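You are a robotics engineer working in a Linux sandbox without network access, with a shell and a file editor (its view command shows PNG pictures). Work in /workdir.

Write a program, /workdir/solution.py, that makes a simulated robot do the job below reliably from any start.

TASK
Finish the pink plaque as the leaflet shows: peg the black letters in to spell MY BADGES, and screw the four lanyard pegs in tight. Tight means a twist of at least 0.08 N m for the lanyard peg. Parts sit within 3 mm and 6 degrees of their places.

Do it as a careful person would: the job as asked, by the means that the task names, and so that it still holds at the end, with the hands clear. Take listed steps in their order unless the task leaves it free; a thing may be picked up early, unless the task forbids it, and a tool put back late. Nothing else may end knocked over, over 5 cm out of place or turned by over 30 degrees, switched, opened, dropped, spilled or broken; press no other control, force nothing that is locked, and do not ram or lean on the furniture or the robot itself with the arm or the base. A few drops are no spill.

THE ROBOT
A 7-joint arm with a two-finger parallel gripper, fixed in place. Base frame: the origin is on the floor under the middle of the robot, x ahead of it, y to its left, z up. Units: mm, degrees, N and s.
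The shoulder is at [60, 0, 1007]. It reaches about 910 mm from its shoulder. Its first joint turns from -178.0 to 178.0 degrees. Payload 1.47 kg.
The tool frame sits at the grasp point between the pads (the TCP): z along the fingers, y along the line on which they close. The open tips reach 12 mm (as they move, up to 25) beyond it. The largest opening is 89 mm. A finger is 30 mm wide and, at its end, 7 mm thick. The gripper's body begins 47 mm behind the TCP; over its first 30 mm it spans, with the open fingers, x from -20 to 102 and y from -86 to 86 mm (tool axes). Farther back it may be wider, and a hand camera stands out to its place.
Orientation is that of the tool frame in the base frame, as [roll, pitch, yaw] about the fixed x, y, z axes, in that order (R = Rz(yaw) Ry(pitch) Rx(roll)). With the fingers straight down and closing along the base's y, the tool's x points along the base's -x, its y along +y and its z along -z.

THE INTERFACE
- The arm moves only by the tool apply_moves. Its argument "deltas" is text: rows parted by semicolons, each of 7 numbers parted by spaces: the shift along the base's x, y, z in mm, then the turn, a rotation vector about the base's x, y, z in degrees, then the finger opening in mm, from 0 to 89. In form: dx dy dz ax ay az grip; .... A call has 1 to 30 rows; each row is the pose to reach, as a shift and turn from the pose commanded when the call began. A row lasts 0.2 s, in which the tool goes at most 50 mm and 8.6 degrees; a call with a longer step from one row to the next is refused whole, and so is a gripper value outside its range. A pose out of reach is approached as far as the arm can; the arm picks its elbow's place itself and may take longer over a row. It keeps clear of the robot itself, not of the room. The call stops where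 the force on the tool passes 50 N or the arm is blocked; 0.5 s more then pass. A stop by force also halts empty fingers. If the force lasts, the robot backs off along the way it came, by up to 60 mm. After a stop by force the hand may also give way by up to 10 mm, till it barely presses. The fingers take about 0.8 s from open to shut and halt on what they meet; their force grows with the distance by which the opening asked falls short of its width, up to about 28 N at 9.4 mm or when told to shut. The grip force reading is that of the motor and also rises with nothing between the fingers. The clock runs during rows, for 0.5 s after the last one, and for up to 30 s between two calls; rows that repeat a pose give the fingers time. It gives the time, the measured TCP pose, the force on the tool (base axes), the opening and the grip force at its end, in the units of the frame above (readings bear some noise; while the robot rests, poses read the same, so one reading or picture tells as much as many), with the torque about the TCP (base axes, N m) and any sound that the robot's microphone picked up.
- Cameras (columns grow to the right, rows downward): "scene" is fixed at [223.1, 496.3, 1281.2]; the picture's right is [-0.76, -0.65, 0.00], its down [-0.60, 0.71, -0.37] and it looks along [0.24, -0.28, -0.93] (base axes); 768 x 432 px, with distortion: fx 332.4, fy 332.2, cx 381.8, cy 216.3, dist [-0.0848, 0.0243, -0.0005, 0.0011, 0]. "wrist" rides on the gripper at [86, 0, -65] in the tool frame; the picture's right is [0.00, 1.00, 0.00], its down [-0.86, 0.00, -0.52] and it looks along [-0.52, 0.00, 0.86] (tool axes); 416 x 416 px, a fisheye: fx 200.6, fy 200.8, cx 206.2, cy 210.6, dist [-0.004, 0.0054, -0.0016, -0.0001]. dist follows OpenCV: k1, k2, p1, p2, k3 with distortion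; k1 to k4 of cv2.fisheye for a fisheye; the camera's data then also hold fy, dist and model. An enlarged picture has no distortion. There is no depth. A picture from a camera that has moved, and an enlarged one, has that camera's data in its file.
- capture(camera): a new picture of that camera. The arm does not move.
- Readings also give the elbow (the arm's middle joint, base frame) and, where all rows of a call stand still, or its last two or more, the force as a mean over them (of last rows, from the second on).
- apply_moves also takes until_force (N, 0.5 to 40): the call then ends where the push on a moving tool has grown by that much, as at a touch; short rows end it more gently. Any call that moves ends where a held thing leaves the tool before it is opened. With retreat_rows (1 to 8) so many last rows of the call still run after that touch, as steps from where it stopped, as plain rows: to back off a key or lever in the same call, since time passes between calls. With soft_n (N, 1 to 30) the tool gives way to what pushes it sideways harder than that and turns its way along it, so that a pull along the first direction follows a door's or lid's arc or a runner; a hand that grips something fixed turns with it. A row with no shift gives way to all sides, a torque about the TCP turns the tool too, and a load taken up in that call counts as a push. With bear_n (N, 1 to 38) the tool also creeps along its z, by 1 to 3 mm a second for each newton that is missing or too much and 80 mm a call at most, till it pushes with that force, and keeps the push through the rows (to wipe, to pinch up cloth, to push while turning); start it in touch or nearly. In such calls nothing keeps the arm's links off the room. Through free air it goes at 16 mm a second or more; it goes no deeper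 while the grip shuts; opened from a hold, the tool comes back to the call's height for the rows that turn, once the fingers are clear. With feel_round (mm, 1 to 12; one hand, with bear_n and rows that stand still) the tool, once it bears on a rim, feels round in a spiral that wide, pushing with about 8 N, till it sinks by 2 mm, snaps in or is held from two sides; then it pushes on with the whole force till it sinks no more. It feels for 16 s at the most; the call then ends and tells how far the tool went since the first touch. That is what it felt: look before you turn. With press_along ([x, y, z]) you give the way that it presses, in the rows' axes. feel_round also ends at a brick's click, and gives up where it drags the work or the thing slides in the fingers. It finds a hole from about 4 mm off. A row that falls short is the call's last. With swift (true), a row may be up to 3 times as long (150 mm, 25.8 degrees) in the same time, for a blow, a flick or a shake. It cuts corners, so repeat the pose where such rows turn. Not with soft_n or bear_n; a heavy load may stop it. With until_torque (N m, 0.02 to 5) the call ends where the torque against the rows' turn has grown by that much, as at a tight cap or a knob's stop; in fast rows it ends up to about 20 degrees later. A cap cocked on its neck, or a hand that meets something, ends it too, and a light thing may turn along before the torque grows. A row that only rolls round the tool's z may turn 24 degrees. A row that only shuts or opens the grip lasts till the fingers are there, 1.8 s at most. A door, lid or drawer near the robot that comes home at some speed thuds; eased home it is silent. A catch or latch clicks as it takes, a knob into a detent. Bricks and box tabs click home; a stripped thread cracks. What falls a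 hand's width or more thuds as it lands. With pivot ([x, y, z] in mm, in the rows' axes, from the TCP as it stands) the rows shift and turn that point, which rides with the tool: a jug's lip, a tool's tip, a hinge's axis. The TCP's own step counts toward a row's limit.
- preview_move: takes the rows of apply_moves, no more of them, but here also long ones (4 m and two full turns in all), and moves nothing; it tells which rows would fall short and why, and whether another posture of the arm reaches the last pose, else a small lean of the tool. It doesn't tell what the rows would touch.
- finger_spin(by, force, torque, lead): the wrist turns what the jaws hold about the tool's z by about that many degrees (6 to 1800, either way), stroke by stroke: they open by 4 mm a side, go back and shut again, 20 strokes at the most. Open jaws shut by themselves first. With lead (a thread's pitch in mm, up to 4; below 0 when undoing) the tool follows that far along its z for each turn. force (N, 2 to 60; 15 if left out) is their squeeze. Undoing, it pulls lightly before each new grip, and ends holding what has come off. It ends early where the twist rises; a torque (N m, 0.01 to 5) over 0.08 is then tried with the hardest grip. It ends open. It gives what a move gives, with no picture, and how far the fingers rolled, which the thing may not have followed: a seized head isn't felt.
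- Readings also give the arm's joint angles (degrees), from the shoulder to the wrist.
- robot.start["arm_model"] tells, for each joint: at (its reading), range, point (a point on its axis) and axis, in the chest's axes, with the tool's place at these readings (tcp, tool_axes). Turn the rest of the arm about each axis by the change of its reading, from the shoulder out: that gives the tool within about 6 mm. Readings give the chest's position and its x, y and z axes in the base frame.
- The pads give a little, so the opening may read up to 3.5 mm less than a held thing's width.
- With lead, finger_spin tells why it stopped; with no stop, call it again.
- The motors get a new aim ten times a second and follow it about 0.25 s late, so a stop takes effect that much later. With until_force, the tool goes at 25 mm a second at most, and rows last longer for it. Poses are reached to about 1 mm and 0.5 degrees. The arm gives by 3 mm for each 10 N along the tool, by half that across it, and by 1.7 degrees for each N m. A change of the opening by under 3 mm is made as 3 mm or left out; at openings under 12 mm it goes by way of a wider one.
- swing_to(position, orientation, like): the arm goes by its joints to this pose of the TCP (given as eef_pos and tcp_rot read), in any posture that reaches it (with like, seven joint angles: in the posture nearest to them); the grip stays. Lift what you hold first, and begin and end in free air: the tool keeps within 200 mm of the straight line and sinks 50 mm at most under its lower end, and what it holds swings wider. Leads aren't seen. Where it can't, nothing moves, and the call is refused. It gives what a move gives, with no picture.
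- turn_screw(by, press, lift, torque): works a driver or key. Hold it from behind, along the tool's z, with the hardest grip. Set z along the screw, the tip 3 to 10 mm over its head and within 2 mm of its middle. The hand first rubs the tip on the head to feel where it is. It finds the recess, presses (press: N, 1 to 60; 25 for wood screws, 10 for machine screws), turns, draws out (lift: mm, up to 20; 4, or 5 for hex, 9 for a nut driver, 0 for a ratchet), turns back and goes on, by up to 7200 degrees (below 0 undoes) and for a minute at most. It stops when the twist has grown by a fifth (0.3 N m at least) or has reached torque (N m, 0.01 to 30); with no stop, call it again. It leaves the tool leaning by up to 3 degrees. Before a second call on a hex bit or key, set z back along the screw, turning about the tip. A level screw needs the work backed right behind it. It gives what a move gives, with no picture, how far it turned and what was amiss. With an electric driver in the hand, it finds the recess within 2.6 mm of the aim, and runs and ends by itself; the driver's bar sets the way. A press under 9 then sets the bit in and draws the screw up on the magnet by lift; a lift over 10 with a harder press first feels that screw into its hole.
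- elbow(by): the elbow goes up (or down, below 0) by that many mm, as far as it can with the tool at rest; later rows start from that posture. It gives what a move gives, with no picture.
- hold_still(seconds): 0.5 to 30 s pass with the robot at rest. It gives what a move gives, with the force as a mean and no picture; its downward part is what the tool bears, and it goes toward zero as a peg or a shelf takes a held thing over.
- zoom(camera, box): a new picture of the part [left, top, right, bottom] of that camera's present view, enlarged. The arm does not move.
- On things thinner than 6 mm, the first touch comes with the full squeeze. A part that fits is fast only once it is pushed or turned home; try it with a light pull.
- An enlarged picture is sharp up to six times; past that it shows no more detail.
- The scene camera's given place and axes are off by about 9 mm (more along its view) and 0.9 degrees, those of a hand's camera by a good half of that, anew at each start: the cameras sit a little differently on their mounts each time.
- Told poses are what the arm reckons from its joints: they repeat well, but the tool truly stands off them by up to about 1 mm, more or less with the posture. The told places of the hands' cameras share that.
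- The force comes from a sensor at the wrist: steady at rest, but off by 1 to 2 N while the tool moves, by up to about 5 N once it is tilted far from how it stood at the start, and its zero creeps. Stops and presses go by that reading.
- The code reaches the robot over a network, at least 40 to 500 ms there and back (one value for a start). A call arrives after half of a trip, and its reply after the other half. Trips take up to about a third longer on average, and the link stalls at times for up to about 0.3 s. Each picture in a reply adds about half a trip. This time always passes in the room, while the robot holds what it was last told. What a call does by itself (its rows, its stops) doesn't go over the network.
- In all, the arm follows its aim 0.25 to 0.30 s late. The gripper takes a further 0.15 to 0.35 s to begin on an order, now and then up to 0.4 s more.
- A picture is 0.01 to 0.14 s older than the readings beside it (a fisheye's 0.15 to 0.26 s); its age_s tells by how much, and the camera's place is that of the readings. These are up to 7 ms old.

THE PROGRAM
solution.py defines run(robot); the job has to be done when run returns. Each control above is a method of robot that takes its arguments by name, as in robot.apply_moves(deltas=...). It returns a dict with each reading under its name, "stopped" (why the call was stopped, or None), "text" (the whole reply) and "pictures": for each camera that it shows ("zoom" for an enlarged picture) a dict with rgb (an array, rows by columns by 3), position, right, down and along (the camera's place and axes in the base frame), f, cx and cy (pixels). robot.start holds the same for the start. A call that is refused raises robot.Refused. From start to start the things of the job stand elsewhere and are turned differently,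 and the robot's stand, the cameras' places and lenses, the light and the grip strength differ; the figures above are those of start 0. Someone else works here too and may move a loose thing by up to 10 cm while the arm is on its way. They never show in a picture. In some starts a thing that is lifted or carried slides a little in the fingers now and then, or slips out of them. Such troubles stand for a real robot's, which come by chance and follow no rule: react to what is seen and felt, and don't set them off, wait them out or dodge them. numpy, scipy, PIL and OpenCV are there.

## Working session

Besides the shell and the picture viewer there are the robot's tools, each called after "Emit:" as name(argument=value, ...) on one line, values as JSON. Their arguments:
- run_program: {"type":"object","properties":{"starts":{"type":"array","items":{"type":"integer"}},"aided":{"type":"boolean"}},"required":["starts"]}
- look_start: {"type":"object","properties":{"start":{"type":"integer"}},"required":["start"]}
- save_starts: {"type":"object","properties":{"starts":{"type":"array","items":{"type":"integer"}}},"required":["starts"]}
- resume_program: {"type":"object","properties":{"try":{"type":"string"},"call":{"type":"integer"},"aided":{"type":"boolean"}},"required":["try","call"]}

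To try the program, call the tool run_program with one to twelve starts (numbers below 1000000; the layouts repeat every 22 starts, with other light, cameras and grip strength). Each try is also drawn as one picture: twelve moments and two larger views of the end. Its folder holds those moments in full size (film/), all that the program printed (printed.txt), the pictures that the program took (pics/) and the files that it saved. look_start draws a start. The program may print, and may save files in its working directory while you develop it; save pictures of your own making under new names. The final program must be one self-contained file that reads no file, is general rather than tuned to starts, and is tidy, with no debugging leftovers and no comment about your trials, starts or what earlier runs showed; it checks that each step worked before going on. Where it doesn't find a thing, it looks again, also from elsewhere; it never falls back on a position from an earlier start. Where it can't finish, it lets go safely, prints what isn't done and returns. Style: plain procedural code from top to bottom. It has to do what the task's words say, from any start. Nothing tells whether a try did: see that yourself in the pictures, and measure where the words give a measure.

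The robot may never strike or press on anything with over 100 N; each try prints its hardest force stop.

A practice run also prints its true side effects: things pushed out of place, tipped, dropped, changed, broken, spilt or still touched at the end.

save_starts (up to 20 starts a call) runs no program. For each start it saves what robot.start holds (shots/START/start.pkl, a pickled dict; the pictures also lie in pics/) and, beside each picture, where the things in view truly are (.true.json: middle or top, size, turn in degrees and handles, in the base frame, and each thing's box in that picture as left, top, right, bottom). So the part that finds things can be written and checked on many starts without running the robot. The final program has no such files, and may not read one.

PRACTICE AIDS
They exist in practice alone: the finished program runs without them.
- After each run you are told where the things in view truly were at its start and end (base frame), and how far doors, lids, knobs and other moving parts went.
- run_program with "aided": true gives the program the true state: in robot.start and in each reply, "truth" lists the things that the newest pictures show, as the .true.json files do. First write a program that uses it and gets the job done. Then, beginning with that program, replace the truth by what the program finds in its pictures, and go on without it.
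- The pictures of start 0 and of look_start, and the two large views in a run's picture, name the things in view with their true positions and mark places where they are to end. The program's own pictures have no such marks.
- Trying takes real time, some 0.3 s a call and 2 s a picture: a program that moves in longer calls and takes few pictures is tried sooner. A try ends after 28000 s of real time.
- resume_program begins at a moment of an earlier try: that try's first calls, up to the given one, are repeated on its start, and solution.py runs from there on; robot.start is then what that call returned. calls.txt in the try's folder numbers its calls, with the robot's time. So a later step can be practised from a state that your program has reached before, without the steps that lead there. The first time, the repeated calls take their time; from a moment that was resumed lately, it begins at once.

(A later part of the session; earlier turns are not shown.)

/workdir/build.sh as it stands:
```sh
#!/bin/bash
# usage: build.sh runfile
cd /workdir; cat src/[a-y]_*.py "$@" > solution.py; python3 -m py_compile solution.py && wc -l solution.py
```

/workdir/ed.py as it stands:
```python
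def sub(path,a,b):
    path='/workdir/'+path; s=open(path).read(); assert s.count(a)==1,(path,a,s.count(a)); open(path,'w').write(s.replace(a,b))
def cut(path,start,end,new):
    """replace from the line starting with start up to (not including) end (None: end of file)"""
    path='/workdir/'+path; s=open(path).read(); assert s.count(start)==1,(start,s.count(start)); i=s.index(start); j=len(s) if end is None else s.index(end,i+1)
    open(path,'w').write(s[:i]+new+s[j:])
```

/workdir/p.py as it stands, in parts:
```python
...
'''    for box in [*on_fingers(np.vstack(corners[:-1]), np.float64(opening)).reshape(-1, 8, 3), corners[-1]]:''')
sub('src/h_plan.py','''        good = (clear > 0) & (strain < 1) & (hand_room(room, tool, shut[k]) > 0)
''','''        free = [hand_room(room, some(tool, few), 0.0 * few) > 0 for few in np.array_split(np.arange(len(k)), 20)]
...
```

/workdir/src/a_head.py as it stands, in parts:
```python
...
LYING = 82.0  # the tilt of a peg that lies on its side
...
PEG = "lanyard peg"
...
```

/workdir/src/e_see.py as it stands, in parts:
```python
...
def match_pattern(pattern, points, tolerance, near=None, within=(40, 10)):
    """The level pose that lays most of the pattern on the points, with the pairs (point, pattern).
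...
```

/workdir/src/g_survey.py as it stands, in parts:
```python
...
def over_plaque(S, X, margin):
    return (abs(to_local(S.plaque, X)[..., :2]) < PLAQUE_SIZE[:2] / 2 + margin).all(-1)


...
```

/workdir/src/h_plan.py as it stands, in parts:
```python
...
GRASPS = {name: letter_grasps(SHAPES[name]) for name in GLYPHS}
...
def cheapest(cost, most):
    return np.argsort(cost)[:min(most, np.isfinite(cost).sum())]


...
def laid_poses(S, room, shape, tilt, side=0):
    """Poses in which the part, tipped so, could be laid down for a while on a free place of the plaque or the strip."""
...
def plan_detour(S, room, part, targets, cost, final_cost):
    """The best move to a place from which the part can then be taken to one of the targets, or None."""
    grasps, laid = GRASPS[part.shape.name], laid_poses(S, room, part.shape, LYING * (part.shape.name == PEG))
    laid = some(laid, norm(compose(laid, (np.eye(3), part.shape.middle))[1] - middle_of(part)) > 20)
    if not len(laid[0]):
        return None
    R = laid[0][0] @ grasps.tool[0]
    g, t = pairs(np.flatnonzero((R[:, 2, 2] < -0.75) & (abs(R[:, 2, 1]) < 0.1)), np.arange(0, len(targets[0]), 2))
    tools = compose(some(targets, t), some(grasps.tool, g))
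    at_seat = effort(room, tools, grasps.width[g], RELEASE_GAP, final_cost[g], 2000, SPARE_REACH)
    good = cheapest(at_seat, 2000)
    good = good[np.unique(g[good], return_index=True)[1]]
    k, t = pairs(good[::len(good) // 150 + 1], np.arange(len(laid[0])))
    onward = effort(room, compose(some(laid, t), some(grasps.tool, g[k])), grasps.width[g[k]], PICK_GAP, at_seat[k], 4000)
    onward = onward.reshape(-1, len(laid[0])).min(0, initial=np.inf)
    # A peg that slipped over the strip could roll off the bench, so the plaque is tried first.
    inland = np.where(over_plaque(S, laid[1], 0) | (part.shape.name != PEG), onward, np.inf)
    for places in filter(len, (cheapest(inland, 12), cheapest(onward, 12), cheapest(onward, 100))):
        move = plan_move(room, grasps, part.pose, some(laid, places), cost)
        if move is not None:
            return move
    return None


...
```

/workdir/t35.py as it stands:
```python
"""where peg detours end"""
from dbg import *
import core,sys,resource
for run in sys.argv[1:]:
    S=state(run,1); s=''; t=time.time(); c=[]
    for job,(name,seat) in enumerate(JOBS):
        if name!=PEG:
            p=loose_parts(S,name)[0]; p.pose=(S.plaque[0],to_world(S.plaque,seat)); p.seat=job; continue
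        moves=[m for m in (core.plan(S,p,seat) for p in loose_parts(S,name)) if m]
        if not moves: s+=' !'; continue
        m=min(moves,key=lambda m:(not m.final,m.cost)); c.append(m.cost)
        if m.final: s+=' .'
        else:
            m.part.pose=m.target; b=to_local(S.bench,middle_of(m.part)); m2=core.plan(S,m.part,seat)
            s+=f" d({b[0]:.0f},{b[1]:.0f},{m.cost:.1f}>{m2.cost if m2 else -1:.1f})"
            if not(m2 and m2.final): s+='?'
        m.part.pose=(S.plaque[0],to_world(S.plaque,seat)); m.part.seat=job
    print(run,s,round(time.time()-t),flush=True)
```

```bash
cd /workdir && export OMP_NUM_THREADS=1 OPENBLAS_NUM_THREADS=1 && python3 - <<'E'
from ed import sub
p='src/h_plan.py'
sub(p,'''    inland = np.where(over_plaque(S, laid[1], 0) | (part.shape.name != PEG), onward, np.inf)
    for places in filter(len, (cheapest(inland, 12), cheapest(onward, 12), cheapest(onward, 100))):
''','''    inland = np.where(peg & over_plaque(S, laid[1], 0) & (onward < onward.min() + 2), onward, np.inf)
    for places in filter(len, (cheapest(inland, 12), cheapest(onward, 12), cheapest(onward, 100))):
''')
sub(p,'''    grasps, laid = GRASPS[part.shape.name], laid_poses(S, room, part.shape, LYING * (part.shape.name == PEG))
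''','''    grasps, peg = GRASPS[part.shape.name], part.shape.name == PEG
    laid = laid_poses(S, room, part.shape, LYING * peg)
''')
E
L=($(cat layouts.txt)); (timeout 500 python3 t35.py ${L[@]:0:11} > o1.txt & timeout 500 python3 t35.py ${L[@]:11} > o2.txt; wait); cat o1.txt o2.txt | grep "d("; sed -n 1,29p src/a_head.py; sed -n 66,200p src/a_head.py; cat src/b_shapes.py
```

```text
019_start44  . . d(110,-42,1.4>3.0) d(110,-42,7.4>3.1) 4
019_start45  . d(0,-42,1.6>3.0) d(110,-41,3.1>3.0) d(110,-41,4.5>3.0) 7
019_start46  . . . d(-110,41,1.1>3.0) 3
019_start48  . . d(0,-42,1.2>3.1) d(110,-42,3.9>3.1) 6
020_start71  . . . d(110,-42,1.0>3.1) 5
020_start72  . . . d(111,-42,1.0>3.0) 4
019_start51  . . . d(110,-42,1.1>3.0) 4
021_start74  . . d(110,-42,1.1>3.0) d(110,-42,4.8>3.0) 5
019_start54  . . d(111,-42,1.4>3.0) d(111,-42,1.0>3.0) 6
020_start77  . . d(0,-42,1.2>3.0) d(110,-42,10.1>3.6) 5
019_start56  . . d(110,-42,0.9>3.0) d(110,-42,4.4>3.3) 6
020_start80  . . . d(110,-42,3.9>3.1) 3
020_start81  . . d(110,-42,3.4>3.0) d(110,-42,4.8>3.0) 5
020_start82  . d(110,-42,1.0>3.0) d(110,-42,3.1>3.0) d(110,-42,3.7>3.1) 7
020_start83  . . d(110,-42,1.5>3.0) d(110,-42,3.1>3.1) 5
019_start62  . . . d(110,-42,1.1>3.0) 4
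020_start86  . . . d(110,-41,5.0>3.0) 5
018_start43  . . d(110,-43,3.9>3.0) d(110,-43,4.3>3.0) 5
"""Pegs the letters MY BADGES into the pink plaque and screws in the four lanyard pegs.

Units are mm, degrees and N. A pose is a pair (R, t), in the base frame unless said otherwise; most
functions also take stacks of poses. S holds the robot, its last readings and what has been seen.
"""
from types import SimpleNamespace

import cv2
import numpy as np
from scipy import ndimage
from scipy.spatial import cKDTree
from scipy.spatial.transform import Rotation

# ---------------------------------------------------------------- the kit


def arc(cx, cy, rx, ry, start, end):
    return [(cx + rx * np.cos(a), cy + ry * np.sin(a)) for a in np.radians(np.linspace(start, end, 33))]


# A letter is a union of round-ended strokes and serifs; its frame lies on its back face.
STROKE, SERIF, THICK, DOWEL = 5.8, 3.8, 12.0, 8.0
GLYPHS = {
    "M": ([[(-18, -20), (-18, 20), (0, -8), (18, 20), (18, -20)]],
          [[(-22, -22), (-13, -22)], [(13, -22), (22, -22)]]),
    "Y": ([[(-15, 20), (0, 0), (15, 20)], [(0, 0), (0, -20)]],
          [[(-20, 22), (-10, 22)], [(10, 22), (20, 22)], [(-7, -22), (7, -22)]]),
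    "B": ([[(0, 1), (0, 20)] + arc(15, 10.5, 9.5, 9.5, 90, -90),
           arc(16, -9.5, 10.5, 10.5, 90, -90) + [(0, -20), (0, 1), (16, 1)]],

STRIP_SIZE, BLOCK_SIZE, LEAFLET_SIZE = np.array([(586, 76, 16), (86, 86, 16), (420, 193, 265)], float)
STRIP_HOLES = np.array([(-271.5, -3), (-240.7, 0), (-191.8, 16.1), (-197.8, -11.3), (-113.8, 19.4),
                        (-104.3, -19.4), (-52.9, 13.6), (-19.7, -14), (21.7, 13.4), (48.3, -18),
                        (100.7, 17.4), (107, -16.1), (170.5, -16), (196.6, 1.4), (238.6, -11.6), (259.5, 16.5)])
BLOCK_HOLES = np.array([(-25.0, -25), (-25, 25), (25, -25), (25, 25)])

# ---------------------------------------------------------------- the robot

SHOULDER = np.array([60.0, 0, 1007])
UPPER_ARM, FOREARM, WRIST_OFFSET, HAND_LENGTH = 297.7, 351.2, 76.0, 247.0
CAMERA_AT = np.array([86.3, 0, -64.6])
CAMERA_AXES = np.array([[0, 1, 0], [-0.8565, 0, -0.5161], [-0.5161, 0, 0.8565]]).T
UP, LEVEL, STILL = np.array([0, 0, 1.0]), np.array([1, 1, 0.0]), np.zeros(3)
BENCH_HEIGHT = 740.0  # only for the first look; the height is then measured


class Setback(Exception):
    """A step did not work out."""


# ---------------------------------------------------------------- geometry


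def turn(vector):
    return Rotation.from_rotvec(np.asarray(vector, float), degrees=True).as_matrix()


def turn_of(R):
    return Rotation.from_matrix(R).as_rotvec(degrees=True)


def about_z(angle):
    return turn(np.multiply.outer(angle, UP))


def dot(a, b):
    return (a * b).sum(-1)


def norm(v):
    return np.linalg.norm(v, axis=-1)


def unit(v):
    return v / np.maximum(norm(v), 1e-9)[..., None]


def wrap(angle):
    return (angle + 180) % 360 - 180


def heading(v):
    return np.degrees(np.arctan2(v[..., 1], v[..., 0]))


def angle_between(a, b):
    return np.degrees(np.arctan2(norm(np.cross(a, b)), dot(a, b)))


def angle_about(axis, a, b):
    return np.degrees(np.arctan2(dot(np.cross(a, b), axis), dot(a, b)))


def turn_onto(a, b):
    """The shortest rotation vector that takes direction a to b."""
    return unit(np.cross(a, b)) * angle_between(a, b)[..., None]


def to_world(pose, X):
    return X @ pose[0].T + pose[1]


def to_local(pose, X):
    return (X - pose[1]) @ pose[0]


def compose(a, b):
    return a[0] @ b[0], (a[0] @ b[1][..., None])[..., 0] + a[1]


def invert(pose):
    return pose[0].T, -pose[0].T @ pose[1]


def some(poses, k):
    return poses[0][k], poses[1][k]


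def shifted(pose, by):
    return pose[0], pose[1] + by


def combinations(*choices):
    """One flat array for each list of choices, together running through all their combinations."""
    return [grid.ravel() for grid in np.meshgrid(*(np.array(c, float) for c in choices), indexing="ij")]


def gauss_newton(residuals, x, robust, rounds=6):
    """Least squares; the first `robust` residuals lose weight beyond 2.5."""
    x = np.array(x, float)
    for k in range(rounds):
        r = residuals(x)
        J = np.array([(residuals(x + 1e-3 * e) - r) / 1e-3 for e in np.eye(len(x))]).T
        w = np.ones(len(r))
        if k >= 2:
            w[:robust] = 1 / np.sqrt(1 + (r[:robust] / 2.5) ** 2)
        x += np.linalg.lstsq(J * w[:, None], -r * w, rcond=None)[0]
    return x, residuals(x)[:robust]


# ---------------------------------------------------------------- shapes of the parts

GRID = 0.25


def stroke_distance(strokes, P):
    start, along = strokes[:, :2], strokes[:, 2:4] - strokes[:, :2]
    w = P[:, None] - start
    t = np.clip((w * along).sum(-1) / np.maximum((along ** 2).sum(-1), 1e-9), 0, 1)
    return (norm(w - t[..., None] * along) - strokes[:, 4]).min(1)


def letter_shape(name):
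    strokes = np.array([(*a, *b, radius) for lines, radius in zip(GLYPHS[name], (STROKE, SERIF))
                        for line in lines for a, b in zip(line, line[1:])], float)
    g = np.arange(-45, 45.01, GRID)
    solid = np.array([stroke_distance(strokes, np.column_stack([g, np.full(len(g), y)])) < 0 for y in g])
    loops = cv2.findContours(solid.astype(np.uint8), cv2.RETR_LIST, cv2.CHAIN_APPROX_NONE)[0]
    rim = np.vstack([loop[::2, 0] for loop in loops]) * GRID - 45
    for _ in range(3):
        d = stroke_distance(strokes, rim)
        normals = unit(np.column_stack([stroke_distance(strokes, rim + e) - d for e in 1e-3 * np.eye(2)]))
        rim = rim - d[:, None] * normals
    face = np.argwhere(solid[::12, ::12])[:, ::-1] * 12 * GRID - 45
    cloud = np.vstack([np.column_stack([rim[::4], np.full(len(rim[::4]), z)]) for z in (0, 4, 8, THICK)]
                      + [np.column_stack([face, np.full(len(face), THICK)]), [(x, y, -DOWEL) for x, y in DOWELS[name]]])
    middle = np.append((rim.min(0) + rim.max(0)) / 2, THICK / 2)
    # A letter stands on the sides towards which its centre of mass lies lowest.
    height = ((rim - face.mean(0)) @ about_z(np.arange(360))[:, :2, 0].T).max(0)
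    sides = np.flatnonzero(height == ndimage.minimum_filter1d(height, 61, mode="wrap"))
    return SimpleNamespace(name=name, solid=solid, rim=rim, normals=normals, cloud=cloud, middle=middle, sides=sides)


def peg_shape():
    sides = unit(np.diff(PEG_PROFILE, axis=0)) @ [[0, 1], [-1, 0]]
    flanks = np.array([(*(a + t * (b - a)), *side) for a, b, side in zip(PEG_PROFILE, PEG_PROFILE[1:], sides)
                       for t in np.linspace(0, 1, int(norm(b - a) / 0.7) + 2)[1:-1]])
    ridges = np.array([(*corner, angle, heading(above), heading(below))
                       for corner, below, above in zip(PEG_PROFILE[1:], sides, sides[1:]) for angle in range(0, 360, 5)])
    rings = [(h, np.interp(h, *PEG_PROFILE[1:].T)) for h in (0, 3, 8, 14, 20, 24, 27, 31, 34, 37, 40, 41.5)]
    cloud = np.array([about_z(a) @ (r, 0, h) for h, r in rings + [(-4, 3), (-STUD, 3)] for a in range(0, 360, 20)])
    return SimpleNamespace(name=PEG, flanks=flanks, ridges=ridges, cloud=cloud, middle=np.array([0, 0, 24.0]), sides=[0])


SHAPES = {name: letter_shape(name) for name in GLYPHS}
SHAPES[PEG] = peg_shape()


def tipped(shape, tilt, side, yaws):
    """Orientations of a part that is tipped from upright towards one of its sides, and the height of its middle."""
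    R = turn(tilt * about_z(side + 90)[:, 0])
    return about_z(yaws) @ R, ((shape.middle - shape.cloud) @ R[2]).max()


def contains(shape, X):
    z = X[..., 2]
    if shape.name == PEG:
        return (z > 0) & (np.hypot(X[..., 0], X[..., 1]) < np.interp(z, *PEG_PROFILE[1:].T))
    cell = np.clip(np.rint((X[..., :2] + 45) / GRID).astype(int), 0, len(shape.solid) - 1)
    return (z > 0.3) & (z < THICK - 0.5) & shape.solid[cell[..., 1], cell[..., 0]]


def rays_meet(shape, eye, X):
    """Whether the lines from eye through the points X meet the shape (all in its frame)."""
    d = unit(X - eye)
    nearest = (d @ (shape.middle - eye))[:, None]
    if shape.name == PEG:
        t = nearest + np.linspace(-26, 26, 36)
    else:
        faces = (np.array([0.4, THICK - 0.6]) - eye[2]) / np.where(abs(d[:, 2:]) < 1e-3, 1e-3, d[:, 2:])
        t = np.linspace(*np.clip(faces, nearest - 30, nearest + 30).T, 10, axis=1)
    return contains(shape, eye + t[..., None] * d[:, None]).any(1)


def peg_outline(shape, eye):
    h, r, nh, nr = shape.flanks.T
    c = (r + nh * (h - eye[2]) / np.maximum(nr, 1e-6)) / max(norm(eye[:2]), 1e-6)
    seen = abs(c) < 1
    a = np.radians(heading(eye)) + np.concatenate([np.arccos(c[seen]), -np.arccos(c[seen])])
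    h, r, nh, nr = np.tile(shape.flanks[seen].T, 2)
    X, out = np.column_stack([r * np.cos(a), r * np.sin(a), h]), np.column_stack([nr * np.cos(a), nr * np.sin(a), nh])
    h, r, a, above, below = shape.ridges.T
    radial = np.column_stack([np.cos(np.radians(a)), np.sin(np.radians(a)), 0 * a])
    ridge = r[:, None] * radial + h[:, None] * UP
    across = unit(np.cross(np.cross(UP, radial), ridge - eye))
    across *= np.sign(dot(across, radial))[:, None]
    seen = (above < angle_between(UP, across)) & (angle_between(UP, across) < below)
    return np.vstack([X, ridge[seen]]), np.vstack([out, across[seen]])


def letter_outline(shape, eye):
    rim, n = shape.rim, shape.normals
    flat = np.column_stack([n, np.zeros(len(n))])
    out = unit(np.cross(np.cross(UP, flat), np.column_stack([rim, np.full(len(rim), THICK / 2)]) - eye))
    out *= np.sign(dot(out, flat))[:, None]
    bevels = np.array([(-0.7, THICK), (0, THICK - 0.7), (0, 0.5), (-0.5, 0)])
    inset, z = bevels[(np.column_stack([dot(out, flat), out[:, 2]]) @ bevels.T).argmax(1)].T
    edge_on = np.flatnonzero(abs(dot(unit(rim - eye[:2]), n)) < 0.07)[:30]
    walls = [np.column_stack([rim[edge_on], np.full(len(edge_on), height)]) for height in (2, 6, 10)]
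    return np.vstack([np.column_stack([rim + inset[:, None] * n, z])] + walls), np.vstack([out] + 3 * [flat[edge_on]])


def outline(shape, eye, every=1):
    """Points of the shape's outline as seen from eye, with the outward direction at each."""
    X, out = (v[::every] for v in (peg_outline if shape.name == PEG else letter_outline)(shape, eye))
    # Narrow gaps lie in shadow and show no edge.
    free = ~np.any([rays_meet(shape, eye, X + gap * out) for gap in (0.4, 1.5, 4, 7)], axis=0)
    return X[free], out[free]
```

```bash
cd /workdir && cat src/g_survey.py
```

```text
# ---------------------------------------------------------------- finding the parts

CELL, YAWS = 1.5, np.arange(0, 360, 10)


def middle_of(part):
    return to_world(part.pose, part.shape.middle)


def all_but(parts, *left_out):
    return [part for part in parts if not any(part is other for other in left_out)]


def dowel_places(part):
    return to_world(part.pose, np.array([(x, y, 0.0) for x, y in DOWELS.get(part.shape.name, [(0, 0)])]))


def usual_poses(shape):
    """The ways in which a part is laid out: its orientation and the usual heights of its middle."""
    if shape.name == PEG:
        return [(R, (12, 29)) for R in tipped(shape, LYING, 0, YAWS)[0]] + [(np.eye(3), (40, 48))]
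    line = unit(np.append(np.subtract(*DOWELS[shape.name]), 0))
    return [(R, (14, 22, 30)) for tilt in (-26, -13, 0, 13, 26) for R in about_z(YAWS) @ turn(tilt * line)]


def tumbled_poses(shape):
    """The other ways in which it may end after a fall: leaning, on edge or upside down."""
    ways = [(180, 0)] + [(tilt, side) for tilt in (50, 90, 120, 150) for side in shape.sides]
    ways = [tipped(shape, tilt, side, YAWS[:1] if (shape.name, tilt) == (PEG, 180) else YAWS) for tilt, side in ways]
    return [(R, (height, height + 18)) for Rs, height in ways for R in Rs]


USUAL = {name: usual_poses(shape) for name, shape in SHAPES.items()}
TUMBLED = {name: tumbled_poses(shape) for name, shape in SHAPES.items()}


def silhouette(shape, pose, view, grid):
    return rays_meet(shape, to_local(pose, view.pose[1]), to_local(pose, grid.reshape(-1, 3))).reshape(grid.shape[:2])


def over_bench(view, X):
    """Whether the view shows bench at the points: what the wood spans, or any other light top with the gaps in it."""
    if not hasattr(view, "bench"):
        r, _, b = np.moveaxis(view.rgb, -1, 0)
        wood = ndimage.binary_opening((view.warm > 0.5) & (b < 0.75 * r) | pink_mask(view), iterations=2)
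        light = ndimage.binary_opening(view.grey > 0.6 * view.bright, iterations=4)
        view.bench = cv2.morphologyEx(np.uint8(light), cv2.MORPH_CLOSE, disc(25))
        if wood.sum() > 50:
            cv2.fillConvexPoly(view.bench, cv2.convexHull(np.int32(np.argwhere(wood)[:, ::-1])), 1)
    return in_sight(view, X) & (sample(view.bench, project(view, X)) > 0)


def blackness(view, grid):
    """1 where something black lies on the bench, 0 where not, and 0.5 where the view cannot tell."""
    black = np.float32(np.clip((0.36 - view.warm) / 0.1, 0, 1) * (view.grey < 0.6 * view.bright))
    return np.float32(np.where(over_bench(view, grid), sample(black, project(view, grid)), 0.5))


def on_leaflet(S, view, X):
    """Whether the view shows the leaflet in the direction of the points."""
    path = X + np.linspace(0, 0.8, 12)[:, None, None] * (view.pose[1] - X)
    return (leaflet_top(S, path) > path[..., 2] + 25).any(0)


def over_plaque(S, X, margin):
    return (abs(to_local(S.plaque, X)[..., :2]) < PLAQUE_SIZE[:2] / 2 + margin).all(-1)


def unexplained(S, view, grid):
    """Where the view shows something black and thick that is none of the known parts."""
    known = np.zeros(grid.shape[:2], np.uint8)
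    for part in S.parts:
        near = norm(grid - onto_plane(view, project(view, middle_of(part)[None]), grid[0, 0, 2])) < 48
        known[near] |= silhouette(part.shape, part.pose, view, grid[near][None])[0]
    black = (blackness(view, grid) > 0.6) & (cv2.dilate(known, disc(2)) == 0)
    black[black] = ~on_leaflet(S, view, grid[black])
    return cv2.morphologyEx(np.uint8(black), cv2.MORPH_OPEN, disc(2))


def in_line(shape, R, view, X, z):
    """The pose with its middle at height z on the line from the camera through X."""
    eye = view.pose[1]
    return R, eye + (X - eye) * (z - eye[2]) / (X[2] - eye[2]) - R @ shape.middle


def guesses(S, view, spot, resting):
    """The shapes and poses whose silhouettes best match what is black near the spot."""
    grid, patch, found = plan_grid(spot, 36, CELL), blackness(view, plan_grid(spot, 60, CELL)), []
    for name, poses in resting.items():
        for R, heights in poses:
            shape, z = SHAPES[name], S.table + np.array(heights)
            inside = np.uint8(silhouette(shape, in_line(shape, R, view, spot, z[0]), view, grid))
            ring = cv2.dilate(inside, disc(2)) - inside
            match = cv2.matchTemplate(patch, np.float32(inside / inside.sum() - ring / ring.sum()), cv2.TM_CCORR)
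            _, score, _, place = cv2.minMaxLoc(match)
            found.append((score, shape, in_line(shape, R, view, spot + np.append(np.array(place) * CELL - 24, 0), z[0]), z))
    return [guess for guess in sorted(found, key=lambda guess: -guess[0])[:6] if guess[0] > 0.45]


def best_views(views, X, least=0.5):
    """The three views that show the place round X most fully, sharply and from above."""
    ring, shown = about_z(np.arange(0, 360, 20))[:, :, 0] * 28 + X, []
    for view in views:
        share, line = in_sight(view, ring).mean(), view.pose[1] - X
        if share > least:
            shown.append((share ** 3 * view.f * line[2] ** 2 / norm(line) ** 3, view))
    return [view for _, view in sorted(shown, key=lambda s: -s[0])[:3]]


def dowel_evidence(shape, pose, views):
    """From -1 to 1: whether the views show the pale dowels against the letter's back where the pose has them."""
    votes = []
    for view in views:
        X = to_world(pose, np.array([(x, y, -2.5) for x, y in DOWELS[shape.name]]))
        X = X[in_sight(view, X) & (unit(view.pose[1] - X) @ pose[0][:, 2] < -0.3)]
        votes += [np.clip((sample(view.warm, project(view, x[None])).item() - 0.27) / 0.08, -1, 1) for x in X]
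    return np.mean(votes) if votes else 0


def likelier_twin(shape, pose, share, views, others=()):
    """Of a fitted letter and the same turned half round, the pose and share of the one that the views bear out."""
    if shape.name == PEG:
        return pose, share
    R = turn(TWINS[shape.name])
    twin = fit_shape(shape, compose(pose, (R, shape.middle - R @ shape.middle)), views, (3, 2, 1, 0.7, 0.7), others=others)
    value, rival = (fit[1] + 0.2 * dowel_evidence(shape, fit[0], views) for fit in ((pose, share), twin))
    return twin if rival > value + 0.04 else (pose, share)


def identify(S, view, spot, views):
    """The part that lies at a black spot in the view, or None; tumbled parts are allowed for after the first survey."""
    best, sure = None, {part.shape.name for part in S.parts if part.seat is not None or part.score > 1.6} - {PEG}
    for resting, least in ((USUAL, 0.45), (TUMBLED, 0.6)):
        for match, shape, pose, levels in guesses(S, view, spot, {name: resting[name] for name in resting if name not in sure}):
            rough = fit_shape(shape, pose, [view], (3, 2, 1.5), 2)[0]
            for z in levels:
                pose = in_line(shape, rough[0], view, to_world(rough, shape.middle), z)
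                pose, share = fit_shape(shape, pose, best_views(views, to_world(pose, shape.middle)), (4, 3, 2, 1.2, 0.8), 2)
                lowest = to_world(pose, shape.cloud)[:, 2].min() - S.table
                if share > least and -9 < lowest < 36 and (best is None or share + match > best.score):
                    best = SimpleNamespace(shape=shape, pose=pose, score=share + match, seat=None)
        if not S.surveys or best is not None and best.score > 1.55:
            break
    if best is not None:
        best.pose = refit(S, best, best.pose, best_views(views, middle_of(best)))[0]
    return best


def find_parts(S, views, keep=None):
    """Adds the parts that the views show to the known ones; they take the place of less likely ones, but not of keep."""
    for view in views:
        grid = plan_grid(view.target * LEVEL + (S.table + 16) * UP, 210, CELL)
        untried = cv2.blur(np.float32(in_sight(view, grid)), (37, 37)) > 0.8
        for _ in range(12):
            density = cv2.GaussianBlur(np.float32(unexplained(S, view, grid)), (0, 0), 8) * untried
            if density.max() < 0.15:
                break
            spot = grid[np.unravel_index(density.argmax(), density.shape)]
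            untried &= norm(grid - spot) > 24
            part = identify(S, (best_views(views, spot) + [view])[0], spot, views)
            if part is None:
                continue
            rivals = [other for other in S.parts if norm(middle_of(other) - middle_of(part)) < 18
                      or other.shape is part.shape and part.shape.name != PEG]
            if all(other.seat is None and other is not keep and other.score < part.score for other in rivals):
                S.parts = all_but(S.parts, *rivals) + [part]


def find_racks(S, views):
    """Finds the drying strip and block by their holes and by the parts that stand in them."""
    top, holes = S.table + STRIP_SIZE[2], []
    for part in S.parts:
        if part.pose[0][2, 2] > 0.995 and abs(part.pose[1][2] - top) < 2.5 and part.seat is None:
            holes += list(dowel_places(part))
    for view in views:
        grid, rgb, around, seen = plan_picture(view, view.target * LEVEL + top * UP, 180, 0.6)
        wood = seen & (around[..., 2] < 0.95 * around[..., 1]) & (around[..., 1] > 0.7 * around[..., 0])
        for X, size in round_spots((1 - rgb[..., 1] / (around[..., 1] + 1)) / 0.25, wood, grid, 0.6):
            if 5 < size < 9.5 and all(norm((X - other) * LEVEL) > 5 for other in holes):
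                holes.append(X)
    holes = np.array(holes).reshape(-1, 3) * LEVEL + top * UP
    for name, size, pattern, least in (("strip", STRIP_SIZE, STRIP_HOLES, 6), ("block", BLOCK_SIZE, BLOCK_HOLES, 3)):
        pose, pairs = match_pattern(pattern, holes, 2.0)
        if len(pairs) >= least:
            S.racks[name] = pose, rectangle(size)
            holes = holes[(abs(to_local(pose, holes)[:, :2]) > size[:2] / 2).any(1)]


def find_clutter(S, views):
    """Notes pink things other than the plaque as obstacles."""
    S.clutter = []
    for view in views:
        grid = plan_grid(view.target * LEVEL + (S.table + 18) * UP, 180, CELL)
        pink = (sample(np.float32(pink_mask(view)), project(view, grid)) > 0.5) & in_sight(view, grid)
        pink &= ~over_plaque(S, grid, 22)
        pink[pink] = ~on_leaflet(S, view, grid[pink])
        pink = cv2.morphologyEx(cv2.morphologyEx(np.uint8(pink), cv2.MORPH_OPEN, disc(2)), cv2.MORPH_CLOSE, disc(7))
        S.clutter.append(grid[pink > 0] + 2 * UP)


def find_leaflet(S, views):
    """Finds the leaflet as the place behind the plaque where no view shows the bench's wood."""
    grid, tint = to_world(S.bench, plan_grid(STILL, 800, 4)[120:340]), 0
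    for view in views:
        r, g, b = np.moveaxis(sample(view.rgb, project(view, grid)), -1, 0)
        tint = np.maximum(tint, in_sight(view, grid) * (g - b) / (r + 20))
    wood = np.float32(ndimage.binary_opening(tint > 0.55 * np.median(tint[15:60, 130:270])))
    S.leaflet, best = None, 0.55
    for yaw in range(-26, 27, 2):
        x, y, _ = np.moveaxis(plan_grid(STILL, 300, 4)[20:-45] @ about_z(yaw), -1, 0)
        beyond = np.maximum(abs(x) - LEAFLET_SIZE[0] / 2, -y - LEAFLET_SIZE[1] / 2)
        inside, around = (beyond < 0) & (y < -40), (beyond >= 0) & (beyond < 24) & (y < -40)
        match = cv2.matchTemplate(wood[70:], np.float32(around / around.sum() - 4 * inside / inside.sum()), cv2.TM_CCORR)
        _, score, _, (column, row) = cv2.minMaxLoc(match)
        if score > best:
            S.leaflet, best = (S.bench[0] @ about_z(yaw), grid[70 + row + 55, column + 75]), score


# ---------------------------------------------------------------- keeping track of things


def refit(S, part, pose, views):
    """Fits a known part anew from pose."""
    others = all_but(S.parts, part)
    return likelier_twin(part.shape, *fit_shape(part.shape, pose, views, others=others), views, others)


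def is_known(S, part):
    return any(part is other for other in S.parts)


def refresh(S, parts, views):
    """Fits the parts to the views that show them, and forgets those that are no longer there."""
    for part in parts:
        shown = best_views(views, middle_of(part))
        if shown:
            pose, share = refit(S, part, part.pose, shown)
            if share > 0.45:
                part.pose = pose
            else:
                S.parts = all_but(S.parts, part)


def seat_error(S, part, seat):
    """How far the part is off the seat: sideways, upward and in degrees."""
    R, t = compose(invert(S.plaque), part.pose)
    return norm((t - seat)[:2]), t[2], angle_between(R[:, 2], UP) if part.shape.name == PEG else norm(turn_of(R))


def assign_seats(S):
    """Notes which parts are in their holes."""
    for part in S.parts:
        peg, part.seat = part.shape.name == PEG, None
        for k, (name, seat) in enumerate(JOBS):
            if name == part.shape.name and np.all(np.array(seat_error(S, part, seat)) < ((4, 9, 9) if peg else (2.5, 6, 9))):
                part.seat = k


def move_plaque(S, pose):
    for part in S.parts:
        if part.seat is not None:
            part.pose = compose(compose(pose, invert(S.plaque)), part.pose)
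    S.plaque = pose


def track_plaque(S, view, doubt):
    """Follows the plaque, which may be off by doubt, by its free marks; counts those that match and those that do not."""
    found = find_marks(view, view.target * LEVEL + S.plaque[1] * UP, 150)
    found = found[(abs(to_local(S.plaque, found)[:, :2]) < (225, 58)).all(1)]
    off, marks = cKDTree(to_world(S.plaque, MARKS)[:, :2]).query(found[:, :2])
    near = off < 2 + 2 * doubt
    if near.sum() <= (~near).sum():
        return near.sum(), (~near).sum()
    pixels, marks = project(view, found[near]), MARKS[marks[near]]
    middle = to_world(S.plaque, marks).mean(0)

    def moved(x):
        return compose((about_z(x[3]), middle + x[:3] - about_z(x[3]) @ middle), S.plaque)

    def residuals(x):
        errors = (project(view, to_world(moved(x), marks)) - pixels).ravel() / 0.25
        return np.concatenate([errors, x / (doubt, doubt, 0.5, doubt / 4)])

    move_plaque(S, moved(gauss_newton(residuals, np.zeros(4), pixels.size)[0]))
    return near.sum(), (~near).sum()


def place_plaque(S, views):
    """Finds the plaque anew by its marks and by the parts that stand in it."""
    points = [X for part in S.parts for X in dowel_places(part)
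              if part.pose[0][2, 2] > 0.99 and -1.5 < part.pose[1][2] - S.plaque[1][2] < (8 if part.shape.name == PEG else 3)]
    for view in views:
        points += [X for X in find_marks(view, view.target * LEVEL + S.plaque[1] * UP, 150) if all(norm(X - Y) > 6 for Y in points)]
    pose, matched = match_pattern(MARKS, np.reshape(points, (-1, 3)) * LEVEL + S.plaque[1] * UP, 2.5)
    if len(matched) >= 8:
        S.plaque = pose
    assign_seats(S)


def look_from_above(S, stations):
    """Views of places on the bench, given in its frame."""
    room, views = chart(S), []
    set_grip(S, 89)
    for along, across in stations:
        try:
            aim(S, room, on_bench(S, along, across), on_bench(S, along, min(across - 40, 20), 240))
            views.append(look(S, on_bench(S, along, across), 165))
        except Setback as trouble:
            print(f"One place was not looked at: {trouble}.")
    return views


def survey(S, views):
    """Brings what is known of the parts and the plaque up to date."""
    refresh(S, S.parts, views)
    find_parts(S, views)
    place_plaque(S, views)
    S.surveys += 1


def survey_bench(S):
    """Looks over the whole bench, from other places each time."""
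    shift = (0, 80, -40, 40, -80)[S.surveys % 5]
    views = look_from_above(S, [(along - shift, -175) for along in range(-480, 481, 160)]
                            + [(along + shift, 25) for along in range(480, -481, -160)])
    if len(views) < 10:
        raise Setback("too little of the bench was seen")
    find_leaflet(S, views)
    survey(S, views)
    find_racks(S, views)
    find_clutter(S, views)


def survey_round(S, X, doubtful=None):
    """Looks at a place from four sides; the doubtful part is made out afresh."""
    ring = about_z(np.arange(0, 360, 90) + 35 * S.surveys)[:, :2, 0] * 75
    views = look_from_above(S, to_local(S.bench, X)[:2] + ring)
    S.parts = all_but(S.parts, doubtful)
    survey(S, views)


def survey_plaque(S):
    places = to_world(S.plaque, np.outer((210, 70, -70, -210), (1, 0, 0)))
    survey(S, look_from_above(S, to_local(S.bench, places)[:, :2]))


def look_at_seat(S, seat):
    """Makes sure of the plaque's place at a seat, since the work shifts it a little."""
    target = to_world(S.plaque, seat)
    set_grip(S, 89)
    aim(S, chart(S), target, target + S.bench[0] @ (0, -30, 180))
    matched, stray = track_plaque(S, look(S, target, 100), 3)
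    if matched <= stray:
        survey_plaque(S)
```

```bash
cd /workdir && python3 - <<'E'
from ed import sub
p='src/g_survey.py'
sub(p,'''        pose, pairs = match_pattern(pattern, holes, 2.0)
        if len(pairs) >= least:''','''        pose, matched = match_pattern(pattern, holes, 2.0)
        if len(matched) >= least:''')
E
cat src/e_see.py src/f_find.py; ./build.sh exp/dev.py
```

```text
# ---------------------------------------------------------------- pictures


def mount_camera(S, view):
    """Sets a wrist view's true pose from the tool's pose and the measured mounting."""
    R, p = view.tool
    view.pose = R @ CAMERA_AXES @ turn(S.mount[3:]), p + R @ (CAMERA_AT + S.mount[:3])
    return view


def make_view(picture):
    rgb = np.asarray(picture["rgb"], np.float32)
    axes = np.array([picture["right"], picture["down"], picture["along"]], float).T
    # Wood and pink paint score high in `warm`; the black parts score low even where they shine.
    warm = cv2.GaussianBlur(rgb[..., 0] - 0.7 * rgb[..., 1:].min(2), (0, 0), 0.7)
    grey = rgb @ np.float32([0.3, 0.59, 0.11])
    bright = np.percentile(grey, 85)
    return SimpleNamespace(rgb=rgb, grey=grey, bright=bright, warm=warm / max(np.percentile(warm, 85), bright / 2, 30),
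                           f=float(picture["f"]), centre=np.array([picture["cx"], picture["cy"]], float),
                           pose=(Rotation.from_matrix(axes).as_matrix(), np.array(picture["position"], float)),
                           blind=np.zeros(grey.shape, np.uint8))


def blind_to_fingers(view, opening):
    corners = [np.column_stack(combinations(*box.T + [-1.2, 1.2])) for box in [*FINGER, BODY[0]]]
    for box in [*on_fingers(np.vstack(corners[:-1]), np.float64(opening)).reshape(-1, 8, 3), corners[-1]]:
        pixels = project(view, to_world(view.tool, box))
        cv2.fillConvexPoly(view.blind, cv2.convexHull(np.int32(np.clip(pixels, -1e5, 1e5))), 1)


def look(S, target, radius):
    """An enlarged wrist picture of a disc round the target."""
    lens = S.robot.start["pictures"]["wrist"]
    rim = about_z(np.arange(0, 360, 15))[:, :, 0] * radius + target
    d = to_local(mount_camera(S, SimpleNamespace(tool=(S.R, S.p))).pose, np.vstack([rim - 15 * UP, rim + 15 * UP]))
    slopes = np.clip(d[:, :2] / np.maximum(d[:, 2:], 1), -1.5, 1.5)
    half = max(np.ptp(slopes, axis=0).max() / 2, 0.17)
    corners = (slopes.min(0) + slopes.max(0)) / 2 + half * np.array([(-1, -1), (-1, 1), (1, -1), (1, 1)])
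    x, y = np.sort(lens["f"] * np.arctan(norm(corners))[:, None] * unit(corners) + (lens["cx"], lens["cy"]), axis=0).T
    box = np.clip([x[1], y[1], x[2], y[2]], 0, lens["rgb"].shape[1::-1] * 2)
    if min(box[2:] - box[:2]) < 15:
        raise Setback("a place is out of the camera's sight")
    reply = S.robot.zoom(camera="wrist", box=box.tolist())
    view = make_view(reply["pictures"]["zoom"])
    view.tool, view.target = (view.pose[0] @ CAMERA_AXES.T, S.p), target
    blind_to_fingers(mount_camera(S, view), S.width)
    return view


def project(view, X):
    Y = to_local(view.pose, X)
    return Y[..., :2] / np.maximum(Y[..., 2:], 1e-3) * view.f + view.centre


def onto_plane(view, pixels, z):
    R, eye = view.pose
    d = np.column_stack([(pixels - view.centre) / view.f, np.ones(len(pixels))]) @ R.T
    return eye + d * ((z - eye[2]) / np.minimum(d[:, 2], -1e-3))[:, None]


def sample(image, pixels):
    pixels = np.clip(pixels, -9, 9999).astype(np.float32)
    return cv2.remap(image, pixels[..., 0], pixels[..., 1], cv2.INTER_LINEAR, borderMode=cv2.BORDER_REPLICATE)


def in_sight(view, X):
    """Whether points lie inside the picture and not where it is blind."""
    pixels, size = project(view, X), np.array(view.grey.shape[::-1])
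    cell = np.clip(pixels, 0, size - 1).astype(int)
    return np.all((pixels > 2) & (pixels < size - 3), axis=-1) & (view.blind[cell[..., 1], cell[..., 0]] == 0)


def plan_grid(centre, half, cell):
    """A level square grid of points round a centre."""
    g = np.arange(-half, half + cell / 2, cell)
    x, y = np.meshgrid(g, g)
    return np.stack([x, y, 0 * x], -1) + centre


# ---------------------------------------------------------------- fitting shapes to pictures

REACHES = (5, 4, 3, 2, 1.5, 1, 0.7, 0.7)  # how far from the outline edges are sought, round by round


def edge_offsets(view, X, out, reach):
    """How far outward of each point the picture turns from black to background, and if it does."""
    pixel = norm(X.mean(0) - view.pose[1]) / view.f
    step = max(reach / 14, pixel / 2)
    k = max(2, int(round(1.6 * pixel / step)))
    n = int(np.ceil(reach / step)) + k
    s = np.arange(-n, n + 1) * step
    pixels = project(view, X[:, None] + s[:, None] * out[:, None])
    warm, grey = sample(view.warm, pixels), sample(view.grey, pixels)
    inner, outer = warm[:, :-2 * k], warm[:, 2 * k:]
    rise = np.log((grey[:, 2 * k:] + 12) / (grey[:, :-2 * k] + 12))
    onto_bench = (outer > 0.17) & (outer > 1.4 * inner + 0.05) & (rise > 0.3)
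    edge = (inner < 0.42) & (onto_bench | (grey[:, 2 * k:] > 0.55 * view.bright) & (rise > 0.75))
    strength = np.where(edge, np.minimum(rise, 1.2) * (1 - 0.6 * abs(s[k:-k]) / s[-k - 1]), 0)
    around = strength.argmax(1)[:, None] + np.arange(-k, 3 * k)
    around = np.clip(around, 0, len(s) - 2)
    slope = np.take_along_axis(np.diff(grey ** 1.6, axis=1), around, 1)
    slope = np.maximum(slope - 0.35 * slope.max(1, keepdims=True), 0) + 1e-9
    return (slope * (s[around] + step / 2)).sum(1) / slope.sum(1), edge.any(1)


def fit_shape(shape, pose, views, reaches=REACHES, every=1, others=(), stiff=0.0):
    """Draws the shape's outline onto the edges in the views, but not where it runs into other parts.

    With stiff, it turns only as far as the edges clearly ask. Returns the pose and the share of the
    outline that then lies on an edge."""
    share, start, spring = 0.0, pose[0], np.diag([0, 0, 0, stiff, stiff, stiff])
    for reach in reaches:
        rows, offsets, close, total = [], [], 0, 0
        for view in views:
            X, out = outline(shape, to_local(pose, view.pose[1]), every)
            seen = in_sight(view, to_world(pose, X)) & in_sight(view, to_world(pose, X + reach * out))
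            for other in others:
                beside = to_local(other.pose, to_world(pose, X + 1.5 * out))
                seen &= ~rays_meet(other.shape, to_local(other.pose, view.pose[1]), beside)
            if seen.sum() < 8:
                continue
            X, out = X[seen], out[seen]
            offset, found = edge_offsets(view, to_world(pose, X), out @ pose[0].T, reach)
            rows.append(np.hstack([out, np.cross(X - shape.middle, out) / 25])[found])
            offsets.append(offset[found])
            close += (found & (abs(offset) < 0.15 + 0.5 * norm(pose[1] - view.pose[1]) / view.f)).sum()
            total += len(X)
        if sum(map(len, offsets)) < 15:
            return pose, 0.0
        J, e, x = np.vstack(rows), np.concatenate(offsets), np.zeros(6)
        back = spring @ np.append(STILL, 25 * np.radians(turn_of(pose[0].T @ start)))
        for _ in range(4):
            w = 1 / (1 + ((e - J @ x) / (0.25 * reach)) ** 2)
            damping = (0.0005 * reach ** 2 * w.sum() + 0.01) * np.eye(6)
            x = np.linalg.solve((J.T * w) @ J + damping + spring, J.T @ (w * e) + back)
        spin = turn(np.degrees(x[3:] / 25))
        pose, share = compose(pose, (spin, x[:3] + shape.middle - spin @ shape.middle)), close / total
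    return pose, share


# ---------------------------------------------------------------- the plaque


def pinkness(rgb):
    r, g, b = np.moveaxis(np.float32(rgb), -1, 0)
    return 1.5 * (r + b - 2 * g) / (r + g + b + 30) * ((r > 60) & (b > 0.5 * r) & (r > g))


def pink_mask(view):
    return pinkness(cv2.GaussianBlur(view.rgb, (0, 0), 1)) > 0.075


def round_spots(strength, where, grid, cell):
    """The middles and diameters of the round spots in a map."""
    labels, _ = ndimage.label(ndimage.binary_fill_holes(strength > 1))
    for k, box in enumerate(ndimage.find_objects(labels), 1):
        box = tuple(slice(max(s.start - 4, 0), s.stop + 4) for s in box)
        blob = labels[box] == k
        if not 5 < blob.sum() * cell ** 2 < 160:
            continue
        near = ndimage.binary_dilation(blob, iterations=3)
        if not where[box][near].all():
            continue
        peak = min(np.percentile(strength[box][blob], 90), 3.0)
        weight = np.where(ndimage.binary_erosion(blob, iterations=3), 1, np.clip(3 * strength[box] / peak - 1, 0, 1))[near]
        X = grid[box][near]
        narrow, wide = 4 * np.sqrt(np.maximum(np.linalg.eigvalsh(np.cov(X[:, :2].T, aweights=weight)), 0))
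        if wide < 1.6 * narrow:
            yield np.average(X, axis=0, weights=weight), (narrow + wide) / 2


def plan_picture(view, centre, radius, cell):
    """The view laid on a level grid: the grid, its colours, the colours round about, and what is in sight."""
    grid = plan_grid(centre, radius, cell)
    rgb = sample(cv2.GaussianBlur(view.rgb, (0, 0), 0.5), project(view, grid))
    return grid, rgb, np.float32(cv2.medianBlur(np.uint8(rgb), 2 * int(11 / cell) + 1)), in_sight(view, grid)


def find_marks(view, centre, radius):
    """The places, at the centre's height, of the holes and brass inserts in a pink face."""
    grid, rgb, paint, seen = plan_picture(view, centre, radius, 0.45)
    dark = 1 - rgb[..., 0] / (paint[..., 0] + 1)
    pale = 1 - pinkness(rgb) / np.maximum(pinkness(paint), 0.04)
    pink = seen & (pinkness(paint) > 0.045)
    inserts = [X for X, size in round_spots(np.maximum(dark, pale) / 0.45, pink, grid, 0.45) if 7.5 < size < 13]
    holes = [X for X, size in round_spots(dark / 0.3, pink, grid, 0.45)
             if 3.5 < size < 7.5 and all(norm(X - insert) > 8 for insert in inserts)]
    return np.array(holes + inserts).reshape(-1, 3)


def level_fit(pattern, points):
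    """The level pose that takes the pattern's points nearest to the given ones."""
    a, b = pattern[:, :2] - pattern[:, :2].mean(0), points[:, :2] - points[:, :2].mean(0)
    R = about_z(np.degrees(np.arctan2((a[:, 0] * b[:, 1] - a[:, 1] * b[:, 0]).sum(), (a * b).sum())))
    return R, np.append(points[:, :2].mean(0) - R[:2, :2] @ pattern[:, :2].mean(0), points[:, 2].mean())


def match_pattern(pattern, points, tolerance, near=None, within=(40, 10)):
    """The level pose that lays most of the pattern on the points, with the pairs (point, pattern).

    With near, only poses within so many mm and degrees of that one count."""
    best, pairs, score = None, np.zeros((0, 2), int), 0
    tree = cKDTree(pattern[:, :2])
    spans = norm(pattern[:, None, :2] - pattern[:, :2])
    for i, j in zip(*np.triu_indices(len(points), 1)):
        span = norm(points[i, :2] - points[j, :2])
        for a, b in np.argwhere((abs(spans - span) < tolerance + 0.03 * span) & (20 < spans) & (spans < 240)):
            pose = level_fit(pattern[[a, b]], points[[i, j]])
            if near is not None and (norm((pose[1] - near[1])[:2]) > within[0]
                                     or angle_between(pose[0][:, 0], near[0][:, 0]) > within[1]):
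                continue
            for gate in (2 * tolerance, tolerance):
                d, nearest = tree.query(to_local(pose, points)[:, :2])
                hit = np.flatnonzero(d < gate)
                if len(hit) >= 2:
                    pose = level_fit(pattern[nearest[hit]], points[hit])
            value = (1 - (d[hit] / tolerance) ** 2 / 2).sum()
            if value > score and len(hit) >= 2:
                best, pairs, score = pose, np.column_stack([hit, nearest[hit]]), value
        if len(pairs) >= max(6, 0.7 * len(points)):
            break
    return best, pairs


def calibrate(S, sightings, felt=None):
    """Finds the camera's mounting and the plaque's pose from marks seen in several views, and from its felt height."""
    R0, t0 = S.plaque
    count = 2 * sum(len(marks) for _, marks, _ in sightings)

    def residuals(x):
        S.mount, S.plaque = x[:6], (about_z(x[9]) @ R0, t0 + x[6:9])
        wobble, errors = x[10:].reshape(-1, 6), []
        for (view, marks, pixels), w in zip(sightings, wobble):
            R, eye = mount_camera(S, view).pose
            view.pose = turn(w[3:]) @ R, eye + w[:3]
            errors.append((project(view, to_world(S.plaque, MARKS[marks])) - pixels).ravel() / 0.15)
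        if felt is not None:
            errors.append([(S.plaque[1][2] - felt) / 0.3])
        return np.concatenate(errors + [(wobble / np.repeat([0.2, 0.03], 3)).ravel(), x[:6] / np.repeat([8, 1], 3)])

    x, errors = gauss_newton(residuals, np.concatenate([S.mount, np.zeros(4 + 6 * len(sightings))]), count)
    return np.percentile(abs(errors), 80) < 3 and abs(x[10:].reshape(-1, 6)[:, :3]).max() < 1.2


# ---------------------------------------------------------------- finding the plaque


def pink_slab(view, z):
    """The rough pose of the pink patch that is most like the plaque in size, or None."""
    labels, count = ndimage.label(ndimage.binary_opening(pink_mask(view)))
    best, least = None, 450
    for k in 1 + np.flatnonzero(np.bincount(labels.ravel())[1:] > 300):
        X = onto_plane(view, np.argwhere(labels == k)[:, ::-1], z)
        middle, sides, angle = cv2.minAreaRect(np.float32(X[:, :2]))
        misfit = abs(max(sides) - PLAQUE_SIZE[0]) + 3 * abs(min(sides) - PLAQUE_SIZE[1])
        if misfit < least and 300 < norm(middle - SHOULDER[:2]) < 900:
            best, least = (about_z(angle + 90 * (sides[1] > sides[0])), np.append(middle, z)), misfit
    return best


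def set_bench(S):
    """The bench's frame: x along the plaque and y away from the robot."""
    R, t = S.plaque
    S.bench = R @ about_z(0 if R[:, 1] @ outward(t) > 0 else 180), t - PLAQUE_SIZE[2] * UP
    S.table = S.bench[1][2]


def on_bench(S, along, across, height=0.0):
    return to_world(S.bench, np.array([along, across, height], float))


def find_plaque(S):
    """Finds the plaque from high up, then its marks from nearer."""
    z = BENCH_HEIGHT + PLAQUE_SIZE[2]
    rows, columns = S.robot.start["pictures"]["scene"]["rgb"].shape[:2]
    hint = pink_slab(make_view(S.robot.zoom(camera="scene", box=[0, 0, columns, rows])["pictures"]["zoom"]), z)
    ahead = heading(outward(S.p if hint is None else hint[1]))
    for side in (0, -30, 30, -55, 55):
        out = about_z(ahead + side)[:, 0]
        target = SHOULDER * LEVEL + 570 * out + z * UP
        S.plaque = S.bench = None
        aim(S, chart(S), target, target - 160 * out + 330 * UP)
        S.plaque = pink_slab(look(S, target, 330), z)
        if S.plaque is None:
            continue
        set_bench(S)
        for along in (0, -90, 90):
            target = on_bench(S, along, 0, PLAQUE_SIZE[2])
            aim(S, chart(S), target, on_bench(S, along, -50, 250))
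            pose, pairs = match_pattern(MARKS, find_marks(look(S, target, 130), target, 150), 3.5)
            if len(pairs) >= 7:
                S.plaque = pose
                return set_bench(S)
    raise Setback("the plaque was not found")


def feel_height(S, room, spot):
    """The height of the surface at about this spot, felt with the shut fingers; None if it is not near."""
    p = spot + (fingertip(0) + 9) * UP
    set_grip(S, 0)
    travel(S, (hand_axes(p, -UP, present_spin(S)), p), room)
    touched = not glide(S, p - 16 * UP, step=2, until_force=2.5)
    height = S.p[2] - fingertip(0)
    glide(S, p + 40 * UP)
    return height if touched and abs(height - spot[2]) < 6 else None


def measure_camera(S):
    """Looks at the plaque's marks with the hand turned several ways, to learn how the camera sits."""
    nearest = np.clip(to_local(S.bench, SHOULDER)[0], -80, 80)
    room, views = chart(S), []
    for along, across, height, spin, pitch in ((0, -50, 220, -145, 0), (0, -30, 190, -80, 24), (-40, -20, 250, -70, -15),
                                               (40, 0, 200, 0, -10), (-20, -30, 240, 80, 24), (0, -50, 210, 145, 0)):
        target = on_bench(S, nearest + along, 0, PLAQUE_SIZE[2])
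        aim(S, room, target, on_bench(S, nearest + along, across, height), [spin], [0], [pitch])
        views.append((look(S, target, 120), target))
    for tolerance in (3.5, 1.5):
        sightings = []
        for view, target in views:
            X = find_marks(mount_camera(S, view), target * LEVEL + S.plaque[1] * UP, 135)
            pairs = match_pattern(MARKS, X, tolerance, S.plaque)[1]
            if len(pairs) >= 4:
                sightings.append((view, pairs[:, 1], project(view, X[pairs[:, 0]])))
        agreed = len(sightings) >= 3 and calibrate(S, sightings)
    if len(sightings) < 5 or not agreed:
        S.mount = np.zeros(6)
        raise Setback("the views of the plaque do not agree")
    calibrate(S, sightings, feel_height(S, room, on_bench(S, nearest, -15) * LEVEL + S.plaque[1] * UP))
    set_bench(S)


1946 solution.py
```

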